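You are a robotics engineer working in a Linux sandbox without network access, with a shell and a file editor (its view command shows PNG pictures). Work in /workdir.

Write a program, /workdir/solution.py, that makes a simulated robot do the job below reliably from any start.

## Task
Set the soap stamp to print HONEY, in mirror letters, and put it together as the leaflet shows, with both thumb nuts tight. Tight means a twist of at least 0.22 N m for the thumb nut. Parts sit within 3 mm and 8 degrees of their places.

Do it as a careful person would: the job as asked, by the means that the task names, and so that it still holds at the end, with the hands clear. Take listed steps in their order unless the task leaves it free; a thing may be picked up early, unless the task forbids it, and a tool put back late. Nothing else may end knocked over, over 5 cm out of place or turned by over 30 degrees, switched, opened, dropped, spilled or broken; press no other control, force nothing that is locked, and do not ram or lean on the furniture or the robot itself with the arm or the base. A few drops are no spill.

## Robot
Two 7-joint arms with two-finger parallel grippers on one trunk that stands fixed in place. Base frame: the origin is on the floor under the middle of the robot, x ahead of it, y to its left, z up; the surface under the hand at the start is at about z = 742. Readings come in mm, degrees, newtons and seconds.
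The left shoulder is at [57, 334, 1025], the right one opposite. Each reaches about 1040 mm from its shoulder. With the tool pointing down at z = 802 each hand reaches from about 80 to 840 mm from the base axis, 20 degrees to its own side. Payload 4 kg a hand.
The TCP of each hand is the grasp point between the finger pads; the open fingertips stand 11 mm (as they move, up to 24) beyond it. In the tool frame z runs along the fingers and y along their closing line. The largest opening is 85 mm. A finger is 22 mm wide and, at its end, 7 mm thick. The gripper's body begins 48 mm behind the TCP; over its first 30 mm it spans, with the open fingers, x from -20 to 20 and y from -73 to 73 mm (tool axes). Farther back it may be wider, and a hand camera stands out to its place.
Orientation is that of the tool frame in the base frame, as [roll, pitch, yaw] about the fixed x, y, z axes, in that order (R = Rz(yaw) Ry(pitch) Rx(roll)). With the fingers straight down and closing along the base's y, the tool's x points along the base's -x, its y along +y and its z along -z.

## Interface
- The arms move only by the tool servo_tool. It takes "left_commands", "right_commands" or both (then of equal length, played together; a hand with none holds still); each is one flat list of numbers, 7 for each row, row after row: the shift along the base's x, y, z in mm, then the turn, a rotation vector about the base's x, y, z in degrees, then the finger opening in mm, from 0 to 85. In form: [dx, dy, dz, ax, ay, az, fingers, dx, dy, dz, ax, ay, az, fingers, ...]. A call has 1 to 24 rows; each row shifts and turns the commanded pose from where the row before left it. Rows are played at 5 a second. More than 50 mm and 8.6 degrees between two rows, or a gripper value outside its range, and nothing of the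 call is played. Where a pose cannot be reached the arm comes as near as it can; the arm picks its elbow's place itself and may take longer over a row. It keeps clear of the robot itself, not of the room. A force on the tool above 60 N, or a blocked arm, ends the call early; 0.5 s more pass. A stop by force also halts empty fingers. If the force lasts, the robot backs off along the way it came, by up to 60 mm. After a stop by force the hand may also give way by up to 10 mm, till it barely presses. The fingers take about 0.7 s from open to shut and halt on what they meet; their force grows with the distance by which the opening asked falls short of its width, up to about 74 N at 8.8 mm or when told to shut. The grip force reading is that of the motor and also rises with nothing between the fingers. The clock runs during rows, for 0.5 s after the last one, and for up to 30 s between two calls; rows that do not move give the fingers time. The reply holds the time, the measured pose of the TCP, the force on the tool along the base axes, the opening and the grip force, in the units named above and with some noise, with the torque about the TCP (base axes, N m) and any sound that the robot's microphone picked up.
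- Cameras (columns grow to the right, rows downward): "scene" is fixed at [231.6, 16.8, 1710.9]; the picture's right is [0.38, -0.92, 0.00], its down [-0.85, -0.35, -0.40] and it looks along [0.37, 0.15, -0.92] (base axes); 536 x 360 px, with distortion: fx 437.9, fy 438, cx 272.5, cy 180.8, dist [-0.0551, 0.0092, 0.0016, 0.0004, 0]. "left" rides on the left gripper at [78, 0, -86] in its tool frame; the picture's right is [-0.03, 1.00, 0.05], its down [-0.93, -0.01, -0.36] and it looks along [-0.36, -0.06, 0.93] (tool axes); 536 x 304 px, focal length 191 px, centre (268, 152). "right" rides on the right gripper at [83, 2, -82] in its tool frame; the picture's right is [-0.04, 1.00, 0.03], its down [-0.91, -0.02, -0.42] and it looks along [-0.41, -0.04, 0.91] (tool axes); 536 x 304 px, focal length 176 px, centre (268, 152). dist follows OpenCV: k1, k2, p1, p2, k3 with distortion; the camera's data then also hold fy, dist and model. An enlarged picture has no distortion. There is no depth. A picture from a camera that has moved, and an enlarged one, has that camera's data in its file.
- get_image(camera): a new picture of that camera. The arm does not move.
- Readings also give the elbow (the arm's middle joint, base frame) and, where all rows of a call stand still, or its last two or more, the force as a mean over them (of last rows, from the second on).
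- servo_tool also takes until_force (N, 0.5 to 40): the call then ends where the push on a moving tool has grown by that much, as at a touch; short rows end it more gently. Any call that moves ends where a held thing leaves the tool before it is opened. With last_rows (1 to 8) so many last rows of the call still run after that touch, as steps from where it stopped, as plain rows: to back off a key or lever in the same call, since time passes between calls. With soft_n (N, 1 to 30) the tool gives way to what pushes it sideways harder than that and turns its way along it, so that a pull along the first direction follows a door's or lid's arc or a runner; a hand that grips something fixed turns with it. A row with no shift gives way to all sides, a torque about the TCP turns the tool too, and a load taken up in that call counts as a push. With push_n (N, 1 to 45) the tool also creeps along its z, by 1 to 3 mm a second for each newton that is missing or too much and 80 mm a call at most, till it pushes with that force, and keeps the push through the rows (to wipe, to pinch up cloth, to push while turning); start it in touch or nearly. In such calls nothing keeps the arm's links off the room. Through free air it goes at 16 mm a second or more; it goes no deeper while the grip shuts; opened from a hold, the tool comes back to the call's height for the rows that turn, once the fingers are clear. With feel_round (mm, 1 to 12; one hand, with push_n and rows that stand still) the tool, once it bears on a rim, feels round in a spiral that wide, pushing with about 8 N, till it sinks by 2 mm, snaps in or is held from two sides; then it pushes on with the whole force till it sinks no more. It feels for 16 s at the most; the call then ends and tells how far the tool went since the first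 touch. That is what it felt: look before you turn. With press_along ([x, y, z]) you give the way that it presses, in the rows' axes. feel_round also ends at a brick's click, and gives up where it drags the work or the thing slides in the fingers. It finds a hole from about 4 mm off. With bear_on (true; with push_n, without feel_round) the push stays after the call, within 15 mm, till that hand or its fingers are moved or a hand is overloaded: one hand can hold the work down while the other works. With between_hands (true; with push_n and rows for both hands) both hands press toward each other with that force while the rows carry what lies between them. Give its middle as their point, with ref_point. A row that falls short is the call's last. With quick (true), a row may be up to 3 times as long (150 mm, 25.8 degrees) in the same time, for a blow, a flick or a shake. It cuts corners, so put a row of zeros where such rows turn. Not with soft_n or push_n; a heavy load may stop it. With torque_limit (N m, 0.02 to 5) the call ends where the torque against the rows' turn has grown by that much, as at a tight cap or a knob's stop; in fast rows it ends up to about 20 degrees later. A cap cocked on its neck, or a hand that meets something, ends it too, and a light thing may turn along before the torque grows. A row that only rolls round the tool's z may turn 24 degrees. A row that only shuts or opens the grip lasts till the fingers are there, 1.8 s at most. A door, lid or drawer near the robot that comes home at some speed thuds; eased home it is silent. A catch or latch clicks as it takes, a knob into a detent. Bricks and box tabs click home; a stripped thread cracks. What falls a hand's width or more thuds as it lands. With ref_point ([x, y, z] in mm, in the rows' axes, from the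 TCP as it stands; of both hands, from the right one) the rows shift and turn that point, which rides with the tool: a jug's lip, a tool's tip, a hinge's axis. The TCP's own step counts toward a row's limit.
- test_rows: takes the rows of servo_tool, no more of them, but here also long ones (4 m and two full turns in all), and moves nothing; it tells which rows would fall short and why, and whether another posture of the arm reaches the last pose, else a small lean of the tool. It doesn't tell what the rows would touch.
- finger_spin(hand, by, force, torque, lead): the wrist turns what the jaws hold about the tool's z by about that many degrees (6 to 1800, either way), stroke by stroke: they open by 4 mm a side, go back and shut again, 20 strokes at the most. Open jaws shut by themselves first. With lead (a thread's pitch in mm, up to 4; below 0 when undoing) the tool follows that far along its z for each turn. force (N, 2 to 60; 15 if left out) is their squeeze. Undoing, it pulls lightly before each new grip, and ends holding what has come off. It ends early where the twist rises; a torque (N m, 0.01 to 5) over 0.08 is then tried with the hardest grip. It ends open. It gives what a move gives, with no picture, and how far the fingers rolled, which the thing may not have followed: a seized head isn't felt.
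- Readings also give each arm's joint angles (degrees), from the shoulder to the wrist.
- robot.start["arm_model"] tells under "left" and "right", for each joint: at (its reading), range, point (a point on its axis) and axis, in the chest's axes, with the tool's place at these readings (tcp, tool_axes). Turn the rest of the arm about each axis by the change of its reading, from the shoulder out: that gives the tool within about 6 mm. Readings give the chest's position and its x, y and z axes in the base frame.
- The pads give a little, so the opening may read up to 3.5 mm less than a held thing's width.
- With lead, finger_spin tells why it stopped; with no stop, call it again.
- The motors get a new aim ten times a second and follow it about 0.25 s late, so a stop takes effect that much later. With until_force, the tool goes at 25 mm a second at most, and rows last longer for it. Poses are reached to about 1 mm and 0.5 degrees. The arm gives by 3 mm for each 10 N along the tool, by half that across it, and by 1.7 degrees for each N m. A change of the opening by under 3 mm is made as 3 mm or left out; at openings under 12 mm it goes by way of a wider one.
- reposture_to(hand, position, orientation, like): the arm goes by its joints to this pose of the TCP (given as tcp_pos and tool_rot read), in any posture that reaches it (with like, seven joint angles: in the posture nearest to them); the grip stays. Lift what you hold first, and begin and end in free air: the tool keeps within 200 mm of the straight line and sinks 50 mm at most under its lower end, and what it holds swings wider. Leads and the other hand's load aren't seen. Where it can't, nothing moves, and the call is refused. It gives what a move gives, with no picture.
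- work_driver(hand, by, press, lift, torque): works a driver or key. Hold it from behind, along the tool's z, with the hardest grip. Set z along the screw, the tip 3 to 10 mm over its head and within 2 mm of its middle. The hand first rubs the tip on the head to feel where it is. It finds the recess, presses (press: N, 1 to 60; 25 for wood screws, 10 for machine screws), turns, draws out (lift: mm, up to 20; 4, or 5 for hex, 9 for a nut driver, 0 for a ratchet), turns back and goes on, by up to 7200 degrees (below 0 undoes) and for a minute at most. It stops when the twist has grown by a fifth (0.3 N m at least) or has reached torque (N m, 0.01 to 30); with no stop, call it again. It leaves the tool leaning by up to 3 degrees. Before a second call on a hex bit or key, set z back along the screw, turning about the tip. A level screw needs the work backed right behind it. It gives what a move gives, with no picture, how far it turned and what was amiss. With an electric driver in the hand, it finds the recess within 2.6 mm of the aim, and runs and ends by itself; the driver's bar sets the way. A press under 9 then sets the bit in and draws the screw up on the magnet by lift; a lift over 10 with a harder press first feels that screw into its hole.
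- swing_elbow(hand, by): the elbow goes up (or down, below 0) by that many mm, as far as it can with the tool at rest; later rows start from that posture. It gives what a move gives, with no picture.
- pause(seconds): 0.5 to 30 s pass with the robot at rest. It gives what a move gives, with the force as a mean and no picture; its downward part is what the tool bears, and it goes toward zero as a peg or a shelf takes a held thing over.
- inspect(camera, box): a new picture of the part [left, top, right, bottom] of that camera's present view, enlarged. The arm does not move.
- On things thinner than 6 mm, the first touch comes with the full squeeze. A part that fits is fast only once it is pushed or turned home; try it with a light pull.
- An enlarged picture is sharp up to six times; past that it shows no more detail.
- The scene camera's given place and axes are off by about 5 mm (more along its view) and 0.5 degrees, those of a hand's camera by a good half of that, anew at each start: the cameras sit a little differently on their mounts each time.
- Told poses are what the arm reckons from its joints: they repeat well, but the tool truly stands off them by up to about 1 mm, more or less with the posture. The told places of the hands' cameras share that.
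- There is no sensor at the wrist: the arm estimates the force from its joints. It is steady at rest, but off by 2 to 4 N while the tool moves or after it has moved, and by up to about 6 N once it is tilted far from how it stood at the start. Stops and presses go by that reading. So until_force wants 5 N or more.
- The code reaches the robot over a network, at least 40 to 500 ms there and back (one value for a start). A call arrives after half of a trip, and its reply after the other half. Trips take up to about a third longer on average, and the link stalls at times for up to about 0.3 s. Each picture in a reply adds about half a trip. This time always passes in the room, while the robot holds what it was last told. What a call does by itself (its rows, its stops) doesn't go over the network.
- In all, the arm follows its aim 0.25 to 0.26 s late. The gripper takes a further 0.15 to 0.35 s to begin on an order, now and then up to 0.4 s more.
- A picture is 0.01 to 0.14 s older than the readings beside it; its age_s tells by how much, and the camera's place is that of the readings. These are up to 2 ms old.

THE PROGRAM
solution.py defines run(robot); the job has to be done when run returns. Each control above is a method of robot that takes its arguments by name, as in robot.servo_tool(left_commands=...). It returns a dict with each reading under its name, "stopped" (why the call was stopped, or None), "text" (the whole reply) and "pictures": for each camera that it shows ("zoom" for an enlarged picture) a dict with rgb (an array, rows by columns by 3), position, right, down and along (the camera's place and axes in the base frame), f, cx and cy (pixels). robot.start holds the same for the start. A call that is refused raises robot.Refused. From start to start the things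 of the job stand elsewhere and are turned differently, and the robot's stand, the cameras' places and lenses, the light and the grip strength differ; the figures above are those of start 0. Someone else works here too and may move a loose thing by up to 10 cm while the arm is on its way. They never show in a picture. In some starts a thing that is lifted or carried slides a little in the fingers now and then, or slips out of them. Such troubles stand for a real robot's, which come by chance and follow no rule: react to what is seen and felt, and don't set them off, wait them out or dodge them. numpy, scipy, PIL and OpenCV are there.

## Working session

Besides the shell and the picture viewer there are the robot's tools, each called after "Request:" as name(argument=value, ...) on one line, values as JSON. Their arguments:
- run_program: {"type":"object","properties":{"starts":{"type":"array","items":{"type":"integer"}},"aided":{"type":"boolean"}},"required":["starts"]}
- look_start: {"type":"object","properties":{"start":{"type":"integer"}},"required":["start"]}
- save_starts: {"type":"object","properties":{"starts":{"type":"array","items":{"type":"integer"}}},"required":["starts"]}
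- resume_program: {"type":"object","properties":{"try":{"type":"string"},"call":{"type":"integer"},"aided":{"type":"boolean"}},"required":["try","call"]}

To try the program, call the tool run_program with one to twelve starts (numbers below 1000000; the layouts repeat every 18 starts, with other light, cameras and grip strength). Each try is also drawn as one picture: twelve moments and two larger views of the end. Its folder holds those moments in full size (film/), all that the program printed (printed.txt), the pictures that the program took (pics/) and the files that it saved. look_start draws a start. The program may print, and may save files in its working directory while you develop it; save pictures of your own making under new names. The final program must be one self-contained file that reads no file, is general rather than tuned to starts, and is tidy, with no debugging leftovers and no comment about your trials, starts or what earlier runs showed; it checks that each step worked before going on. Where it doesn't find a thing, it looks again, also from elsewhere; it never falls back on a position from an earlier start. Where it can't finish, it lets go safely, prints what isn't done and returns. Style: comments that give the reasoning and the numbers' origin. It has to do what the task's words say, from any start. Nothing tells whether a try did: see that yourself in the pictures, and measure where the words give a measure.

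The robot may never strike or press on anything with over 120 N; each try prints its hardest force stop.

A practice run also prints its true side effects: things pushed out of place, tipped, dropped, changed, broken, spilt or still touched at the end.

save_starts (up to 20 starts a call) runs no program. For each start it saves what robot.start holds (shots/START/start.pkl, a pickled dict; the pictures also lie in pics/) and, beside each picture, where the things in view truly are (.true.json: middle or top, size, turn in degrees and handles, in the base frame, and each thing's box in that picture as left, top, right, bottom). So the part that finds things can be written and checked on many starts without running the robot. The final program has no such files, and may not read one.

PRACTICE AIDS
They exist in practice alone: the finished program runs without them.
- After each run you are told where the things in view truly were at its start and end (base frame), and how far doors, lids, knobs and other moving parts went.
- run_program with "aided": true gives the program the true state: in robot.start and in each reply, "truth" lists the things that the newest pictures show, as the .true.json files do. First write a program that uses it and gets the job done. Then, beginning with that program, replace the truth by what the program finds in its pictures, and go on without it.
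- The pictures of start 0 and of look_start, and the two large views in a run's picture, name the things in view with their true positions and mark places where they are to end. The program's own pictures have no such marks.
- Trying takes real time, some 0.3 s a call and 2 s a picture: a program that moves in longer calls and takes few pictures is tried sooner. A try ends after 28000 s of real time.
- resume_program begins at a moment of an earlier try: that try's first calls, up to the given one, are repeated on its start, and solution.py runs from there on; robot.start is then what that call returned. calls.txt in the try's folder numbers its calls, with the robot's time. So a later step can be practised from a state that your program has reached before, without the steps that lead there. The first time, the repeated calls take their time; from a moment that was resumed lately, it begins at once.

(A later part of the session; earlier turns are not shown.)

```bash
cd /workdir; tail -n +20 runs/012_start16/log.txt | grep -v '^left_\|^chest\|^right_\(joint\|elbow\)' | cut -c1-420
```

```text
    nut [ 749.8 -192.1  757.7] y-5.8 t2.0 s0.68
    spacer [ 564.5 -120.4  756.8] y1.0 t2.1 s0.67
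    spacer [ 537.  -180.7  756.5] y0.2 t0.9 s0.65
    O [600.3 159.9 758.8] y19.1 t0.4 s0.59
    H [723.7 329.4 758.8] y5.2 t1.8 s0.51
    Y [729.9 205.3 758.9] y20.0 t0.8 s0.49
    N [539.  184.3 758.9] y52.4 t0.5 s0.47
    E [705.4 273.5 758.3] y27.9 t0.6 s0.47
    L [551.6 259.5 764.9] y87.5 t2.7 s0.33
    K [553.8 297.9 766.4] y-94.2 t0.9 s0.29
[164 127 v17] PLAN left Y [729.9 205.3 758.9] y20.0 t0.8 s0.49 -> Y [611.8  69.6 771.3] y-157.3 t0.0 s0.00 w15.2 tilt 1/0 tip [ 0.   0.  21.1] final
[166 170 v17]   reply servo_tool {} None | left joints allow a turn about the tool's z of: [30.0, -340.0]
[167 171 v17]   reply servo_tool {} None | left joints allow a turn about the tool's z of: [30.0, -340.0]
[168 172 v17]   reply servo_tool {} None | left joints allow a turn about the tool's z of: [30.0, -340.0]
[169 173 v17]   reply servo_tool {} None | left joints allow a turn about the tool's z of: [30.0, -340.0]
[170 174 v17]   reply servo_tool {} None | left joints allow a turn about the tool's z of: [30.0, -340.0]
[171 175 v17]   reply servo_tool {} None | left joints allow a turn about the tool's z of: [30.0, -340.0]
[173 176 v18]   SEEN Y [729.1 205.3 758.9] y20.3 t0.8 s0.73
[174 179 v18]   reply servo_tool {} None | left joints allow a turn about the tool's z of: [40.0, -340.0]
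[175 180 v18]   reply servo_tool {} None | left joints allow a turn about the tool's z of: [40.0, -340.0]
[176 181 v18]   reply servo_tool {} None | left joints allow a turn about the tool's z of: [40.0, -340.0]
[177 182 v18]   reply servo_tool {} None | left joints allow a turn about the tool's z of: [40.0, -340.0]
[178 183 v18]   reply servo_tool {} None | left joints allow a turn about the tool's z of: [40.0, -340.0]
[180 184 v19]   SEEN Y [729.3 205.3 758.9] y20.3 t0.8 s0.66
[181 186 v19]   reply servo_tool {} None | left joints allow a turn about the tool's z of: [40.0, -340.0]
[182 190 v19]   reply servo_tool {'until_force': 8} None | left joints allow a turn about the tool's z of: [40.0, -340.0]
[183 192 v19]   reply servo_tool {'until_force': 8} None | left joints allow a turn about the tool's z of: [40.0, -340.0]
[184 194 v19]   reply servo_tool {'until_force': 8} None | left joints allow a turn about the tool's z of: [40.0, -340.0]
[185 195 v19]   reply servo_tool {'until_force': 8} None | left joints allow a turn about the tool's z of: [40.0, -340.0]
[186 196 v19]   reply servo_tool {} None | left joints allow a turn about the tool's z of: [40.0, -340.0]
[188 198 v20]   LOAD d [-0.6   0.65 -0.   -1.46 -0.96  0.14] mid [-0.06 -0.28 29.37] s0.43 w15.2/15.2
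[189 201 v20]   reply servo_tool {} None | left joints allow a turn about the tool's z of: [40.0, -340.0]
[191 213 v20]   reply servo_tool {} None | left joints allow a turn about the tool's z of: [250.0, -150.0]
[192 214 v20]   reply servo_tool {} None | left joints allow a turn about the tool's z of: [250.0, -150.0]
[193 215 v20]   reply servo_tool {} None | left joints allow a turn about the tool's z of: [250.0, -150.0]
[194 216 v20]   reply servo_tool {} None | left joints allow a turn about the tool's z of: [250.0, -150.0]
[195 217 v20]   reply servo_tool {} None | left joints allow a turn about the tool's z of: [250.0, -150.0]
[198 218 v21]   LOAD d [ 0.04  0.14 -0.   -0.21 -0.9  -0.22] mid [-0.02 -0.14 29.37] s0.44 w15.2/15.2
[198 218 v21]   BASE d [-0.24 -0.32 -0.02  0.07]
[199 220 v21]   reply servo_tool {} None | left joints allow a turn about the tool's z of: [260.0, -150.0]
[200 221 v21]   reply servo_tool {} None | left joints allow a turn about the tool's z of: [260.0, -150.0]
[201 222 v21]   reply servo_tool {} None | left joints allow a turn about the tool's z of: [260.0, -150.0]
[202 223 v21]   reply servo_tool {} None | left joints allow a turn about the tool's z of: [260.0, -150.0]
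[203 224 v21]   reply servo_tool {} None | left joints allow a turn about the tool's z of: [260.0, -150.0]
[207 225 v22]   LOAD d [ 0.02 -0.   -0.    0.34  0.3   0.38] mid [-0.   -0.14 29.37] s0.29 w15.2/15.2
[207 225 v22]   BASE d [-0.05  0.1  -0.04 -0.01]
[208 227 v22]   reply servo_tool {} None | left joints allow a turn about the tool's z of: [260.0, -150.0]
[209 228 v22]   reply servo_tool {} None | left joints allow a turn about the tool's z of: [260.0, -150.0]
[210 229 v22]   reply servo_tool {} None | left joints allow a turn about the tool's z of: [260.0, -150.0]
[211 230 v22]   reply servo_tool {} None | left joints allow a turn about the tool's z of: [260.0, -150.0]
[212 230 v22]   reply servo_tool {} None | left joints allow a turn about the tool's z of: [260.0, -150.0]
[213 232 v22]   reply servo_tool {'until_force': 12} None | left joints allow a turn about the tool's z of: [260.0, -150.0]
[214 234 v22]   reply servo_tool {'until_force': 12} None | left joints allow a turn about the tool's z of: [260.0, -150.0]
[214 234 v22] SHORT 0.30727557109901227 entry 7.593015110847066 [-0.57 -0.19  0.31 -0.   -0.21 -0.22] [-1.4  1.3  6.7]
[217 237 v23]   reply servo_tool {} None | left joints allow a turn about the tool's z of: [260.0, -150.0]
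[218 239 v23]   reply servo_tool {} None | left joints allow a turn about the tool's z of: [260.0, -150.0]
[220 240 v24] PLAN left E [705.4 273.5 758.3] y27.9 t0.6 s0.47 -> E [598.4  63.9 771.2] y-157.3 t0.0 s0.00 w15.2 tilt 1/0 tip [ 4.7  0.  21.1] final
[222 253 v24]   reply servo_tool {} None | left joints allow a turn about the tool's z of: [40.0, -340.0]
[224 255 v25]   SEEN E [705.1 273.7 758.3] y27.3 t0.6 s0.58
[225 257 v25]   reply servo_tool {} None | left joints allow a turn about the tool's z of: [40.0, -350.0]
[226 258 v25]   reply servo_tool {} None | left joints allow a turn about the tool's z of: [40.0, -350.0]
[227 258 v25]   reply servo_tool {} None | left joints allow a turn about the tool's z of: [40.0, -350.0]
[228 259 v25]   reply servo_tool {} None | left joints allow a turn about the tool's z of: [40.0, -350.0]
[230 260 v26]   SEEN E [705.3 273.8 758.3] y27.3 t0.6 s0.57
[231 262 v26]   reply servo_tool {} None | left joints allow a turn about the tool's z of: [40.0, -350.0]
[232 266 v26]   reply servo_tool {'until_force': 8} None | left joints allow a turn about the tool's z of: [40.0, -350.0]
[233 268 v26]   reply servo_tool {'until_force': 8} None | left joints allow a turn about the tool's z of: [40.0, -350.0]
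[234 270 v26]   reply servo_tool {'until_force': 8} None | left joints allow a turn about the tool's z of: [40.0, -350.0]
[235 271 v26]   reply servo_tool {'until_force': 8} None | left joints allow a turn about the tool's z of: [40.0, -350.0]
[236 273 v26]   reply servo_tool {} None | left joints allow a turn about the tool's z of: [40.0, -350.0]
[238 274 v27]   LOAD d [-0.85  0.12 -0.   -0.41 -2.31  0.35] mid [ 4.49  0.03 30.29] s0.37 w15.2/15.2
[239 278 v27]   reply servo_tool {} None | left joints allow a turn about the tool's z of: [40.0, -340.0]
[243 290 v28]   LOAD d [-0.02 -0.01 -0.   -0.3  -0.08  0.19] mid [ 4.48  0.02 30.29] s0.38 w15.2/15.2
[243 290 v28]   BASE d [-0.03  0.1  -0.01 -0.  ]
[244 293 v28]   reply servo_tool {} None | left joints allow a turn about the tool's z of: [260.0, -160.0]
[245 294 v28]   reply servo_tool {} None | left joints allow a turn about the tool's z of: [260.0, -160.0]
[246 294 v28]   reply servo_tool {} None | left joints allow a turn about the tool's z of: [260.0, -160.0]
[247 295 v28]   reply servo_tool {} None | left joints allow a turn about the tool's z of: [260.0, -160.0]
[248 296 v28]   reply servo_tool {} None | left joints allow a turn about the tool's z of: [260.0, -160.0]
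[252 297 v29]   LOAD d [ 0.03 -0.07 -0.    0.03 -0.03  1.1 ] mid [ 4.5  -0.05 30.29] s0.44 w15.2/15.2
[252 297 v29]   BASE d [-0.23 -0.05  0.02  0.03]
[253 299 v29]   reply servo_tool {} None | left joints allow a turn about the tool's z of: [260.0, -160.0]
[254 300 v29]   reply servo_tool {} None | left joints allow a turn about the tool's z of: [260.0, -160.0]
[255 301 v29]   reply servo_tool {} None | left joints allow a turn about the tool's z of: [260.0, -160.0]
[256 302 v29]   reply servo_tool {} None | left joints allow a turn about the tool's z of: [260.0, -150.0]
[257 303 v29]   reply servo_tool {} None | left joints allow a turn about the tool's z of: [260.0, -160.0]
[258 305 v29]   reply servo_tool {'until_force': 12} None | left joints allow a turn about the tool's z of: [260.0, -160.0]
[259 306 v29]   reply servo_tool {'until_force': 12} None | left joints allow a turn about the tool's z of: [270.0, -160.0]
[259 306 v29] SHORT -0.673119728117058 entry 7.593015110847066 [-0.41 -0.21 -0.67 -0.01 -0.16  0.33] [-4.6  1.2  5.2]
[262 310 v30]   reply servo_tool {} None | left joints allow a turn about the tool's z of: [270.0, -160.0]
[263 312 v30]   reply servo_tool {} None | left joints allow a turn about the tool's z of: [260.0, -150.0]
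[265 313 v31] PLAN left N [539.  184.3 758.9] y52.4 t0.5 s0.47 -> N [585.   58.5 771.2] y-157.3 t0.0 s0.00 w15.2 tilt 1/0 tip [ 4.7  0.  21.1] final
[267 324 v31]   reply servo_tool {} None | left joints allow a turn about the tool's z of: [110.0, -330.0]
[268 325 v31]   reply servo_tool {} None | left joints allow a turn about the tool's z of: [110.0, -330.0]
[269 326 v31]   reply servo_tool {} None | left joints allow a turn about the tool's z of: [110.0, -330.0]
[270 327 v31]   reply servo_tool {} None | left joints allow a turn about the tool's z of: [110.0, -330.0]
[271 328 v31]   reply servo_tool {} None | left joints allow a turn about the tool's z of: [110.0, -330.0]
[272 329 v31]   reply servo_tool {} None | left joints allow a turn about the tool's z of: [110.0, -330.0]
[274 330 v32]   SEEN N [538.6 184.4 758.9] y51.8 t0.5 s0.65
[275 332 v32]   reply servo_tool {} None | left joints allow a turn about the tool's z of: [110.0, -330.0]
[276 333 v32]   reply servo_tool {} None | left joints allow a turn about the tool's z of: [110.0, -330.0]
[277 334 v32]   reply servo_tool {} None | left joints allow a turn about the tool's z of: [110.0, -330.0]
[278 334 v32]   reply servo_tool {} None | left joints allow a turn about the tool's z of: [110.0, -330.0]
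[279 335 v32]   reply servo_tool {} None | left joints allow a turn about the tool's z of: [110.0, -330.0]
[281 336 v33]   SEEN N [538.6 184.6 758.9] y51.6 t0.5 s0.59
[282 338 v33]   reply servo_tool {} None | left joints allow a turn about the tool's z of: [110.0, -330.0]
[283 342 v33]   reply servo_tool {'until_force': 8} None | left joints allow a turn about the tool's z of: [110.0, -330.0]
[284 344 v33]   reply servo_tool {'until_force': 8} None | left joints allow a turn about the tool's z of: [110.0, -340.0]
[285 346 v33]   reply servo_tool {'until_force': 8} None | left joints allow a turn about the tool's z of: [110.0, -340.0]
[286 348 v33]   reply servo_tool {'until_force': 8} None | left joints allow a turn about the tool's z of: [110.0, -340.0]
[287 349 v33]   reply servo_tool {} None | left joints allow a turn about the tool's z of: [110.0, -340.0]
[289 351 v34]   LOAD d [-0.3   0.   -0.   -1.16 -1.   -0.13] mid [ 4.09 -0.34 28.57] s0.37 w15.2/15.2
[290 354 v34]   reply servo_tool {} None | left joints allow a turn about the tool's z of: [110.0, -330.0]
[292 364 v34]   reply servo_tool {} None | left joints allow a turn about the tool's z of: [260.0, -150.0]
[293 365 v34]   reply servo_tool {} None | left joints allow a turn about the tool's z of: [260.0, -150.0]
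[294 366 v34]   reply servo_tool {} None | left joints allow a turn about the tool's z of: [260.0, -150.0]
[295 367 v34]   reply servo_tool {} None | left joints allow a turn about the tool's z of: [260.0, -150.0]
[296 367 v34]   reply servo_tool {} None | left joints allow a turn about the tool's z of: [260.0, -150.0]
[299 369 v35]   LOAD d [ 0.    0.11  0.   -0.17 -0.97  0.29] mid [ 4.09 -0.23 28.57] s0.45 w15.2/15.2
[299 369 v35]   BASE d [ 0.34  0.02 -0.03 -0.01]
[300 371 v35]   reply servo_tool {} None | left joints allow a turn about the tool's z of: [260.0, -160.0]
[301 372 v35]   reply servo_tool {} None | left joints allow a turn about the tool's z of: [260.0, -160.0]
[302 373 v35]   reply servo_tool {} None | left joints allow a turn about the tool's z of: [260.0, -160.0]
[303 374 v35]   reply servo_tool {} None | left joints allow a turn about the tool's z of: [260.0, -160.0]
[304 375 v35]   reply servo_tool {} None | left joints allow a turn about the tool's z of: [260.0, -160.0]
[308 376 v36]   LOAD d [ 0.18  0.06  0.   -0.47  0.48 -0.03] mid [ 4.27 -0.17 28.58] s0.44 w15.2/15.2
[308 376 v36]   BASE d [-0.27 -0.05 -0.03 -0.02]
[309 378 v36]   reply servo_tool {} None | left joints allow a turn about the tool's z of: [260.0, -160.0]
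[310 378 v36]   reply servo_tool {} None | left joints allow a turn about the tool's z of: [260.0, -160.0]
[311 379 v36]   reply servo_tool {} None | left joints allow a turn about the tool's z of: [260.0, -160.0]
[312 380 v36]   reply servo_tool {} None | left joints allow a turn about the tool's z of: [260.0, -160.0]
[313 381 v36]   reply servo_tool {} None | left joints allow a turn about the tool's z of: [260.0, -160.0]
[314 382 v36]   reply servo_tool {'until_force': 12} None | left joints allow a turn about the tool's z of: [260.0, -160.0]
[315 384 v36]   reply servo_tool {'until_force': 12} None | left joints allow a turn about the tool's z of: [260.0, -160.0]
[316 386 v36]   reply servo_tool {'until_force': 12} None | left joints allow a turn about the tool's z of: [260.0, -160.0]
[316 386 v36] SHORT 0.5522723385126938 entry 7.593015110847066 [-0.33 -0.4   0.55 -0.08 -0.25 -0.04] [-4.2  1.5  8.8]
[319 389 v37]   reply servo_tool {} None | left joints allow a turn about the tool's z of: [260.0, -160.0]
[320 391 v37]   reply servo_tool {} None | left joints allow a turn about the tool's z of: [260.0, -150.0]
[322 392 v38] PLAN left O [600.3 159.9 758.8] y19.1 t0.4 s0.59 -> O [571.9  53.  771.2] y22.7 t0.0 s0.00 w15.2 tilt 0/0 tip [-4.7  0.  21.1] final
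[324 405 v38]   reply servo_tool {} None | left joints allow a turn about the tool's z of: [70.0, -360.0]
[325 406 v38]   reply servo_tool {} None | left joints allow a turn about the tool's z of: [70.0, -360.0]
[326 407 v38]   reply servo_tool {} None | left joints allow a turn about the tool's z of: [70.0, -360.0]
[327 408 v38]   reply servo_tool {} None | left joints allow a turn about the tool's z of: [70.0, -360.0]
[328 409 v38]   reply servo_tool {} None | left joints allow a turn about the tool's z of: [70.0, -360.0]
[329 410 v38]   reply servo_tool {} None | left joints allow a turn about the tool's z of: [70.0, -350.0]
[331 411 v39]   SEEN O [599.8 160.1 758.8] y20.0 t0.4 s0.67
[332 413 v39]   reply servo_tool {} None | left joints allow a turn about the tool's z of: [70.0, -360.0]
[333 414 v39]   reply servo_tool {} None | left joints allow a turn about the tool's z of: [70.0, -360.0]
[335 415 v40]   SEEN O [600.  160.  758.8] y20.1 t0.4 s0.62
< truncated lines 151-462 >
....0]
[764 957 v90]   reply servo_tool {} None | left joints allow a turn about the tool's z of: [260.0, -130.0]
[765 958 v90]   reply servo_tool {} None | left joints allow a turn about the tool's z of: [260.0, -130.0]
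[768 959 v91]   LOAD d [-0.1  -0.11  0.   -0.51  0.81 -0.14] mid [-0.67 -0.17 23.39] s0.68 w27.7/27.5
[768 959 v91]   BASE d [-0.98  0.01  0.   -0.04]
[769 961 v91]   reply servo_tool {} None | left joints allow a turn about the tool's z of: [260.0, -130.0]
[770 962 v91]   reply servo_tool {} None | left joints allow a turn about the tool's z of: [260.0, -130.0]
[771 962 v91]   reply servo_tool {} None | left joints allow a turn about the tool's z of: [260.0, -130.0]
[772 963 v91]   reply servo_tool {} None | left joints allow a turn about the tool's z of: [260.0, -130.0]
[773 964 v91]   reply servo_tool {} None | left joints allow a turn about the tool's z of: [260.0, -130.0]
[776 965 v92]   LOAD d [-0.08  0.08  0.   -0.07 -0.43 -0.44] mid [-0.75 -0.09 23.39] s0.67 w27.7/27.5
[776 965 v92]   BASE d [-0.01  0.1  -0.    0.  ]
[777 967 v92]   reply servo_tool {} None | left joints allow a turn about the tool's z of: [260.0, -130.0]
[778 968 v92]   reply servo_tool {} None | left joints allow a turn about the tool's z of: [260.0, -130.0]
[779 969 v92]   reply servo_tool {} None | left joints allow a turn about the tool's z of: [260.0, -130.0]
[780 970 v92]   reply servo_tool {} None | left joints allow a turn about the tool's z of: [260.0, -130.0]
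[781 970 v92]   reply servo_tool {} None | left joints allow a turn about the tool's z of: [260.0, -130.0]
[782 972 v92]   reply servo_tool {'until_force': 12} None | left joints allow a turn about the tool's z of: [260.0, -130.0]
[783 974 v92]   reply servo_tool {'until_force': 12} stopped in row 6 (left hand): the force on the tool changed by as much as was asked; the commanded pose now lies on the row's line, as far along as the tool got | left joints allow a turn about the tool's z of: [260.0, -130.0] | stopped in row 6 (left hand): the force on the tool changed by as much as was asked; the commanded pose now lies on the row's line, as far
[783 974 v92] SHORT 7.51370648327304 entry 9.491268888558832 [-1.02 -0.44  7.51  0.08 -0.2  -0.4 ] [-0.9  0.6 -0.1]
[786 977 v93]   reply servo_tool {} None | left joints allow a turn about the tool's z of: [260.0, -130.0]
[790 1030 v94]   reply finger_spin {'hand': 'left', 'by': 720, 'force': 20, 'torque': 0.3, 'lead': 2} None | fingers rolled: 720.0 | strokes: 5
[790 1030 v94] t: 1030.2
right_tcp_pos: [459.9, -500.1, 1013.5]
right_tool_rot: [-180.0, 0.1, -59.9]
right_wrist_force: [-1.0, 3.4, -0.5]
right_mean force: [-0.83, 3.45, -0.5]
right_torque: [-0.64, -0.01, -0.09]
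right_gripper_width: 42.6
right_grasp_force: 0.0
fingers rolled: 720.0
strokes: 5 [64.2  26.72 83.92]
[794 1094 v95]   reply finger_spin {'hand': 'left', 'by': 720, 'force': 20, 'torque': 0.3, 'lead': 2} None | fingers rolled: 720.0 | strokes: 5
[794 1094 v95] t: 1094.4
right_tcp_pos: [459.9, -500.1, 1013.5]
right_tool_rot: [-180.0, 0.1, -59.9]
right_wrist_force: [-0.2, 1.0, -0.3]
right_mean force: [-0.21, 0.95, -0.26]
right_torque: [-0.07, 0.35, 0.01]
right_gripper_width: 42.6
right_grasp_force: 0.0
fingers rolled: 720.0
strokes: 5 [64.6  27.32 82.42]
[798 1163 v96]   reply finger_spin {'hand': 'left', 'by': 720, 'force': 20, 'torque': 0.3, 'lead': 2} the twist at the wrist rose to the torque asked for | fingers rolled: 629.0 | strokes: 6 | stopped: the twist at the wrist rose to the torque asked for
[798 1163 v96] t: 1162.8
right_tcp_pos: [460.0, -500.1, 1013.5]
right_tool_rot: [-180.0, 0.1, -59.9]
right_wrist_force: [0.0, 1.0, -0.6]
right_mean force: [0.04, 1.02, -0.68]
right_torque: [-0.29, 0.07, -0.02]
right_gripper_width: 42.6
right_grasp_force: 0.0
fingers rolled: 629.0
strokes: 6
stopped: the twist at the wrist rose to the torque asked for [64.1  26.92 81.42]
[802 1166 v97]   reply servo_tool {} None | left joints allow a turn about the tool's z of: [220.0, -170.0]
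[804 1167 v98] PLAN right nut [ 749.8 -192.1  757.7] y-5.8 t2.0 s0.68 -> nut [426.  -14.  750.9] y60.0 t0.0 s0.68 w27.5 tilt 13/15 tip [0.6 0.2 7.7] 
[807 1176 v98]   reply servo_tool {} None | right joints allow a turn about the tool's z of: [190.0, -200.0]
[808 1177 v98]   reply servo_tool {} None | right joints allow a turn about the tool's z of: [190.0, -200.0]
[809 1178 v98]   reply servo_tool {} None | right joints allow a turn about the tool's z of: [190.0, -200.0]
[810 1179 v98]   reply servo_tool {} None | right joints allow a turn about the tool's z of: [190.0, -200.0]
[811 1180 v98]   reply servo_tool {} None | right joints allow a turn about the tool's z of: [190.0, -200.0]
[812 1181 v98]   reply servo_tool {} None | right joints allow a turn about the tool's z of: [190.0, -200.0]
[814 1182 v99]   SEEN nut [ 750.6 -192.3  757.7] y-8.1 t2.0 s0.75
[815 1184 v99]   reply servo_tool {} None | right joints allow a turn about the tool's z of: [200.0, -210.0]
[816 1185 v99]   reply servo_tool {} None | right joints allow a turn about the tool's z of: [200.0, -210.0]
[817 1186 v99]   reply servo_tool {} None | right joints allow a turn about the tool's z of: [200.0, -210.0]
[818 1187 v99]   reply servo_tool {} None | right joints allow a turn about the tool's z of: [200.0, -210.0]
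[819 1188 v99]   reply servo_tool {} None | right joints allow a turn about the tool's z of: [200.0, -210.0]
[821 1189 v100]   SEEN nut [ 750.4 -192.2  757.7] y-9.5 t2.0 s0.78
[822 1191 v100]   reply servo_tool {} None | right joints allow a turn about the tool's z of: [200.0, -210.0]
[823 1194 v100]   reply servo_tool {'until_force': 8} None | right joints allow a turn about the tool's z of: [190.0, -210.0]
[824 1195 v100]   reply servo_tool {'until_force': 8} None | right joints allow a turn about the tool's z of: [200.0, -210.0]
[825 1196 v100]   reply servo_tool {'until_force': 8} None | right joints allow a turn about the tool's z of: [200.0, -210.0]
[826 1198 v100]   reply servo_tool {} None | right joints allow a turn about the tool's z of: [200.0, -210.0]
[828 1199 v101]   LOAD d [-0.31  0.55  0.    0.77  1.11  0.21] mid [-0.69  0.08 23.53] s0.70 w27.7/27.5
[829 1203 v101]   reply servo_tool {} None | right joints allow a turn about the tool's z of: [190.0, -210.0]
[832 1207 v102]   LOAD d [-0.03 -0.07  0.01 -0.44  0.19 -0.16] mid [-0.72  0.01 23.54] s0.62 w27.7/27.5
[833 1209 v102]   reply servo_tool {} None | right joints allow a turn about the tool's z of: [280.0, -200.0]
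[834 1210 v102]   reply servo_tool {} None | right joints allow a turn about the tool's z of: [270.0, -200.0]
[835 1211 v102]   reply servo_tool {} None | right joints allow a turn about the tool's z of: [270.0, -200.0]
[836 1212 v102]   reply servo_tool {} None | right joints allow a turn about the tool's z of: [280.0, -200.0]
[837 1213 v102]   reply servo_tool {} None | right joints allow a turn about the tool's z of: [280.0, -200.0]
[838 1214 v102]   reply servo_tool {'until_force': 6} None | right joints allow a turn about the tool's z of: [280.0, -200.0]
[839 1216 v102]   reply servo_tool {'until_force': 6} None | right joints allow a turn about the tool's z of: [280.0, -200.0]
[840 1218 v102]   reply servo_tool {'until_force': 6} stopped in row 3 (right hand): the force on the tool changed by as much as was asked; the commanded pose now lies on the row's line, as far along as the tool got | right joints allow a turn about the tool's z of: [280.0, -200.0] | stopped in row 3 (right hand): the force on the tool changed by as much as was asked; the commanded pose now lies on the row's line, as
[841 1219 v102]   reply servo_tool {} None | right joints allow a turn about the tool's z of: [280.0, -200.0]
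[842 1221 v102]   reply servo_tool {} None | right joints allow a turn about the tool's z of: [270.0, -200.0]
[843 1222 v102]   reply servo_tool {} None | right joints allow a turn about the tool's z of: [270.0, -200.0]
[846 1226 v103]   reply servo_tool {} None | right joints allow a turn about the tool's z of: [270.0, -190.0]
[847 1227 v103]   reply servo_tool {} None | right joints allow a turn about the tool's z of: [270.0, -190.0]
[849 1228 v104]   PUT nut [426.1 -13.3 750.9] y60.4 t0.0 s0.63
[849 1228 v104] PLAN left nut [426.1 -13.3 750.9] y60.4 t0.0 s0.63 -> nut [521.5  32.  798.2] y-157.2 t0.0 s0.00 w27.5 tilt 0/0 tip [0.  0.  7.6] final
[852 1240 v104]   reply servo_tool {} None | left joints allow a turn about the tool's z of: [160.0, -280.0]
[853 1241 v104]   reply servo_tool {} None | left joints allow a turn about the tool's z of: [160.0, -280.0]
[854 1242 v104]   reply servo_tool {} None | left joints allow a turn about the tool's z of: [160.0, -290.0]
[855 1243 v104]   reply servo_tool {} None | left joints allow a turn about the tool's z of: [160.0, -290.0]
[856 1244 v104]   reply servo_tool {} None | left joints allow a turn about the tool's z of: [160.0, -280.0]
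[857 1245 v104]   reply servo_tool {} None | left joints allow a turn about the tool's z of: [160.0, -280.0]
[859 1246 v105]   SEEN nut [424.7 -13.8 750.9] y60.2 t0.0 s0.72
[860 1248 v105]   reply servo_tool {} None | left joints allow a turn about the tool's z of: [160.0, -280.0]
[861 1249 v105]   reply servo_tool {} None | left joints allow a turn about the tool's z of: [160.0, -280.0]
[862 1250 v105]   reply servo_tool {} None | left joints allow a turn about the tool's z of: [160.0, -280.0]
[863 1251 v105]   reply servo_tool {} None | left joints allow a turn about the tool's z of: [160.0, -280.0]
[864 1252 v105]   reply servo_tool {} None | left joints allow a turn about the tool's z of: [160.0, -280.0]
[866 1253 v106]   SEEN nut [424.8 -14.  750.8] y60.3 t0.0 s0.72
[867 1255 v106]   reply servo_tool {} None | left joints allow a turn about the tool's z of: [160.0, -280.0]
[868 1258 v106]   reply servo_tool {'until_force': 8} None | left joints allow a turn about the tool's z of: [160.0, -280.0]
[869 1260 v106]   reply servo_tool {'until_force': 8} None | left joints allow a turn about the tool's z of: [160.0, -280.0]
[870 1261 v106]   reply servo_tool {'until_force': 8} None | left joints allow a turn about the tool's z of: [160.0, -280.0]
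[871 1262 v106]   reply servo_tool {} None | left joints allow a turn about the tool's z of: [160.0, -280.0]
[873 1263 v107]   LOAD d [-0.44 -0.13  0.01  1.46  1.84 -0.07] mid [ 0.01  0.14 23.57] s0.61 w27.7/27.5
[874 1267 v107]   reply servo_tool {} None | left joints allow a turn about the tool's z of: [160.0, -280.0]
[876 1275 v107]   reply servo_tool {} None | left joints allow a turn about the tool's z of: [290.0, -140.0]
[877 1276 v107]   reply servo_tool {} None | left joints allow a turn about the tool's z of: [290.0, -140.0]
[878 1277 v107]   reply servo_tool {} None | left joints allow a turn about the tool's z of: [290.0, -140.0]
[879 1278 v107]   reply servo_tool {} None | left joints allow a turn about the tool's z of: [290.0, -140.0]
[880 1279 v107]   reply servo_tool {} None | left joints allow a turn about the tool's z of: [290.0, -140.0]
[884 1280 v108]   LOAD d [-0.19 -0.04  0.01 -0.6   1.13  0.56] mid [-0.18  0.09 23.57] s0.71 w27.7/27.5
[884 1280 v108]   BASE d [-0.61 -0.09  0.   -0.05]
[885 1282 v108]   reply servo_tool {} None | left joints allow a turn about the tool's z of: [290.0, -140.0]
[886 1283 v108]   reply servo_tool {} None | left joints allow a turn about the tool's z of: [290.0, -140.0]
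[887 1284 v108]   reply servo_tool {} None | left joints allow a turn about the tool's z of: [290.0, -140.0]
[888 1285 v108]   reply servo_tool {} None | left joints allow a turn about the tool's z of: [290.0, -140.0]
[889 1286 v108]   reply servo_tool {} None | left joints allow a turn about the tool's z of: [290.0, -140.0]
[893 1287 v109]   LOAD d [ 0.02 -0.01  0.   -0.29  0.27  0.39] mid [-0.16  0.08 23.58] s0.55 w27.7/27.5
[893 1287 v109]   BASE d [0.36 0.11 0.   0.01]
[894 1288 v109]   reply servo_tool {} None | left joints allow a turn about the tool's z of: [290.0, -140.0]
[895 1289 v109]   reply servo_tool {} None | left joints allow a turn about the tool's z of: [290.0, -140.0]
[896 1290 v109]   reply servo_tool {} None | left joints allow a turn about the tool's z of: [290.0, -140.0]
[897 1291 v109]   reply servo_tool {} None | left joints allow a turn about the tool's z of: [290.0, -140.0]
[898 1292 v109]   reply servo_tool {} None | left joints allow a turn about the tool's z of: [290.0, -140.0]
[899 1294 v109]   reply servo_tool {'until_force': 12} None | left joints allow a turn about the tool's z of: [290.0, -140.0]
[900 1295 v109]   reply servo_tool {'until_force': 12} stopped in row 6 (left hand): the force on the tool changed by as much as was asked; the commanded pose now lies on the row's line, as far along as the tool got | left joints allow a turn about the tool's z of: [290.0, -140.0] | stopped in row 6 (left hand): the force on the tool changed by as much as was asked; the commanded pose now lies on the row's line, as f
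[900 1295 v109] SHORT 8.247368007270211 entry 9.491268888558832 [-0.59  0.18  8.25  0.04 -0.17 -0.02] [-0.5  0.   1.3]
[903 1298 v110]   reply servo_tool {} None | left joints allow a turn about the tool's z of: [290.0, -140.0]
[906 1351 v111]   reply finger_spin {'hand': 'left', 'by': 720, 'force': 20, 'torque': 0.3, 'lead': 2} None | fingers rolled: 720.0 | strokes: 5
[906 1351 v111] t: 1350.9
right_tcp_pos: [459.8, -500.1, 1013.6]
right_tool_rot: [-180.0, 0.0, -60.0]
right_wrist_force: [-3.0, 2.3, 0.2]
right_mean force: [-3.11, 2.25, 0.23]
right_torque: [-0.32, -0.23, -0.01]
right_gripper_width: 60.8
right_grasp_force: 0.1
fingers rolled: 720.0
strokes: 5 [-63.95 -26.1   86.02]
[910 1413 v112]   reply finger_spin {'hand': 'left', 'by': 720, 'force': 20, 'torque': 0.3, 'lead': 2} None | fingers rolled: 720.0 | strokes: 5
[910 1413 v112] t: 1413.4
right_tcp_pos: [459.8, -500.1, 1013.6]
right_tool_rot: [-180.0, 0.0, -60.0]
right_wrist_force: [-1.9, 2.7, -1.4]
right_mean force: [-1.87, 2.62, -1.4]
right_torque: [-0.48, -0.03, 0.09]
right_gripper_width: 60.8
right_grasp_force: 0.1
fingers rolled: 720.0
strokes: 5 [-64.55 -26.6   84.62]
[914 1482 v113]   reply finger_spin {'hand': 'left', 'by': 720, 'force': 20, 'torque': 0.3, 'lead': 2} the twist at the wrist rose to the torque asked for | fingers rolled: 631.0 | strokes: 6 | stopped: the twist at the wrist rose to the torque asked for
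[914 1482 v113] t: 1481.6
right_tcp_pos: [459.8, -500.1, 1013.6]
right_tool_rot: [-180.0, 0.0, -60.0]
right_wrist_force: [-0.5, 1.5, -0.6]
right_mean force: [-0.45, 1.46, -0.56]
right_torque: [-0.42, 0.1, 0.05]
right_gripper_width: 60.8
right_grasp_force: 0.0
fingers rolled: 631.0
strokes: 6
stopped: the twist at the wrist rose to the torque asked for [-64.75 -26.7   83.42]
[918 1485 v114]   reply servo_tool {} None | left joints allow a turn about the tool's z of: [180.0, -240.0]
[920 1486 v115] END real 1821 cpu 66
```

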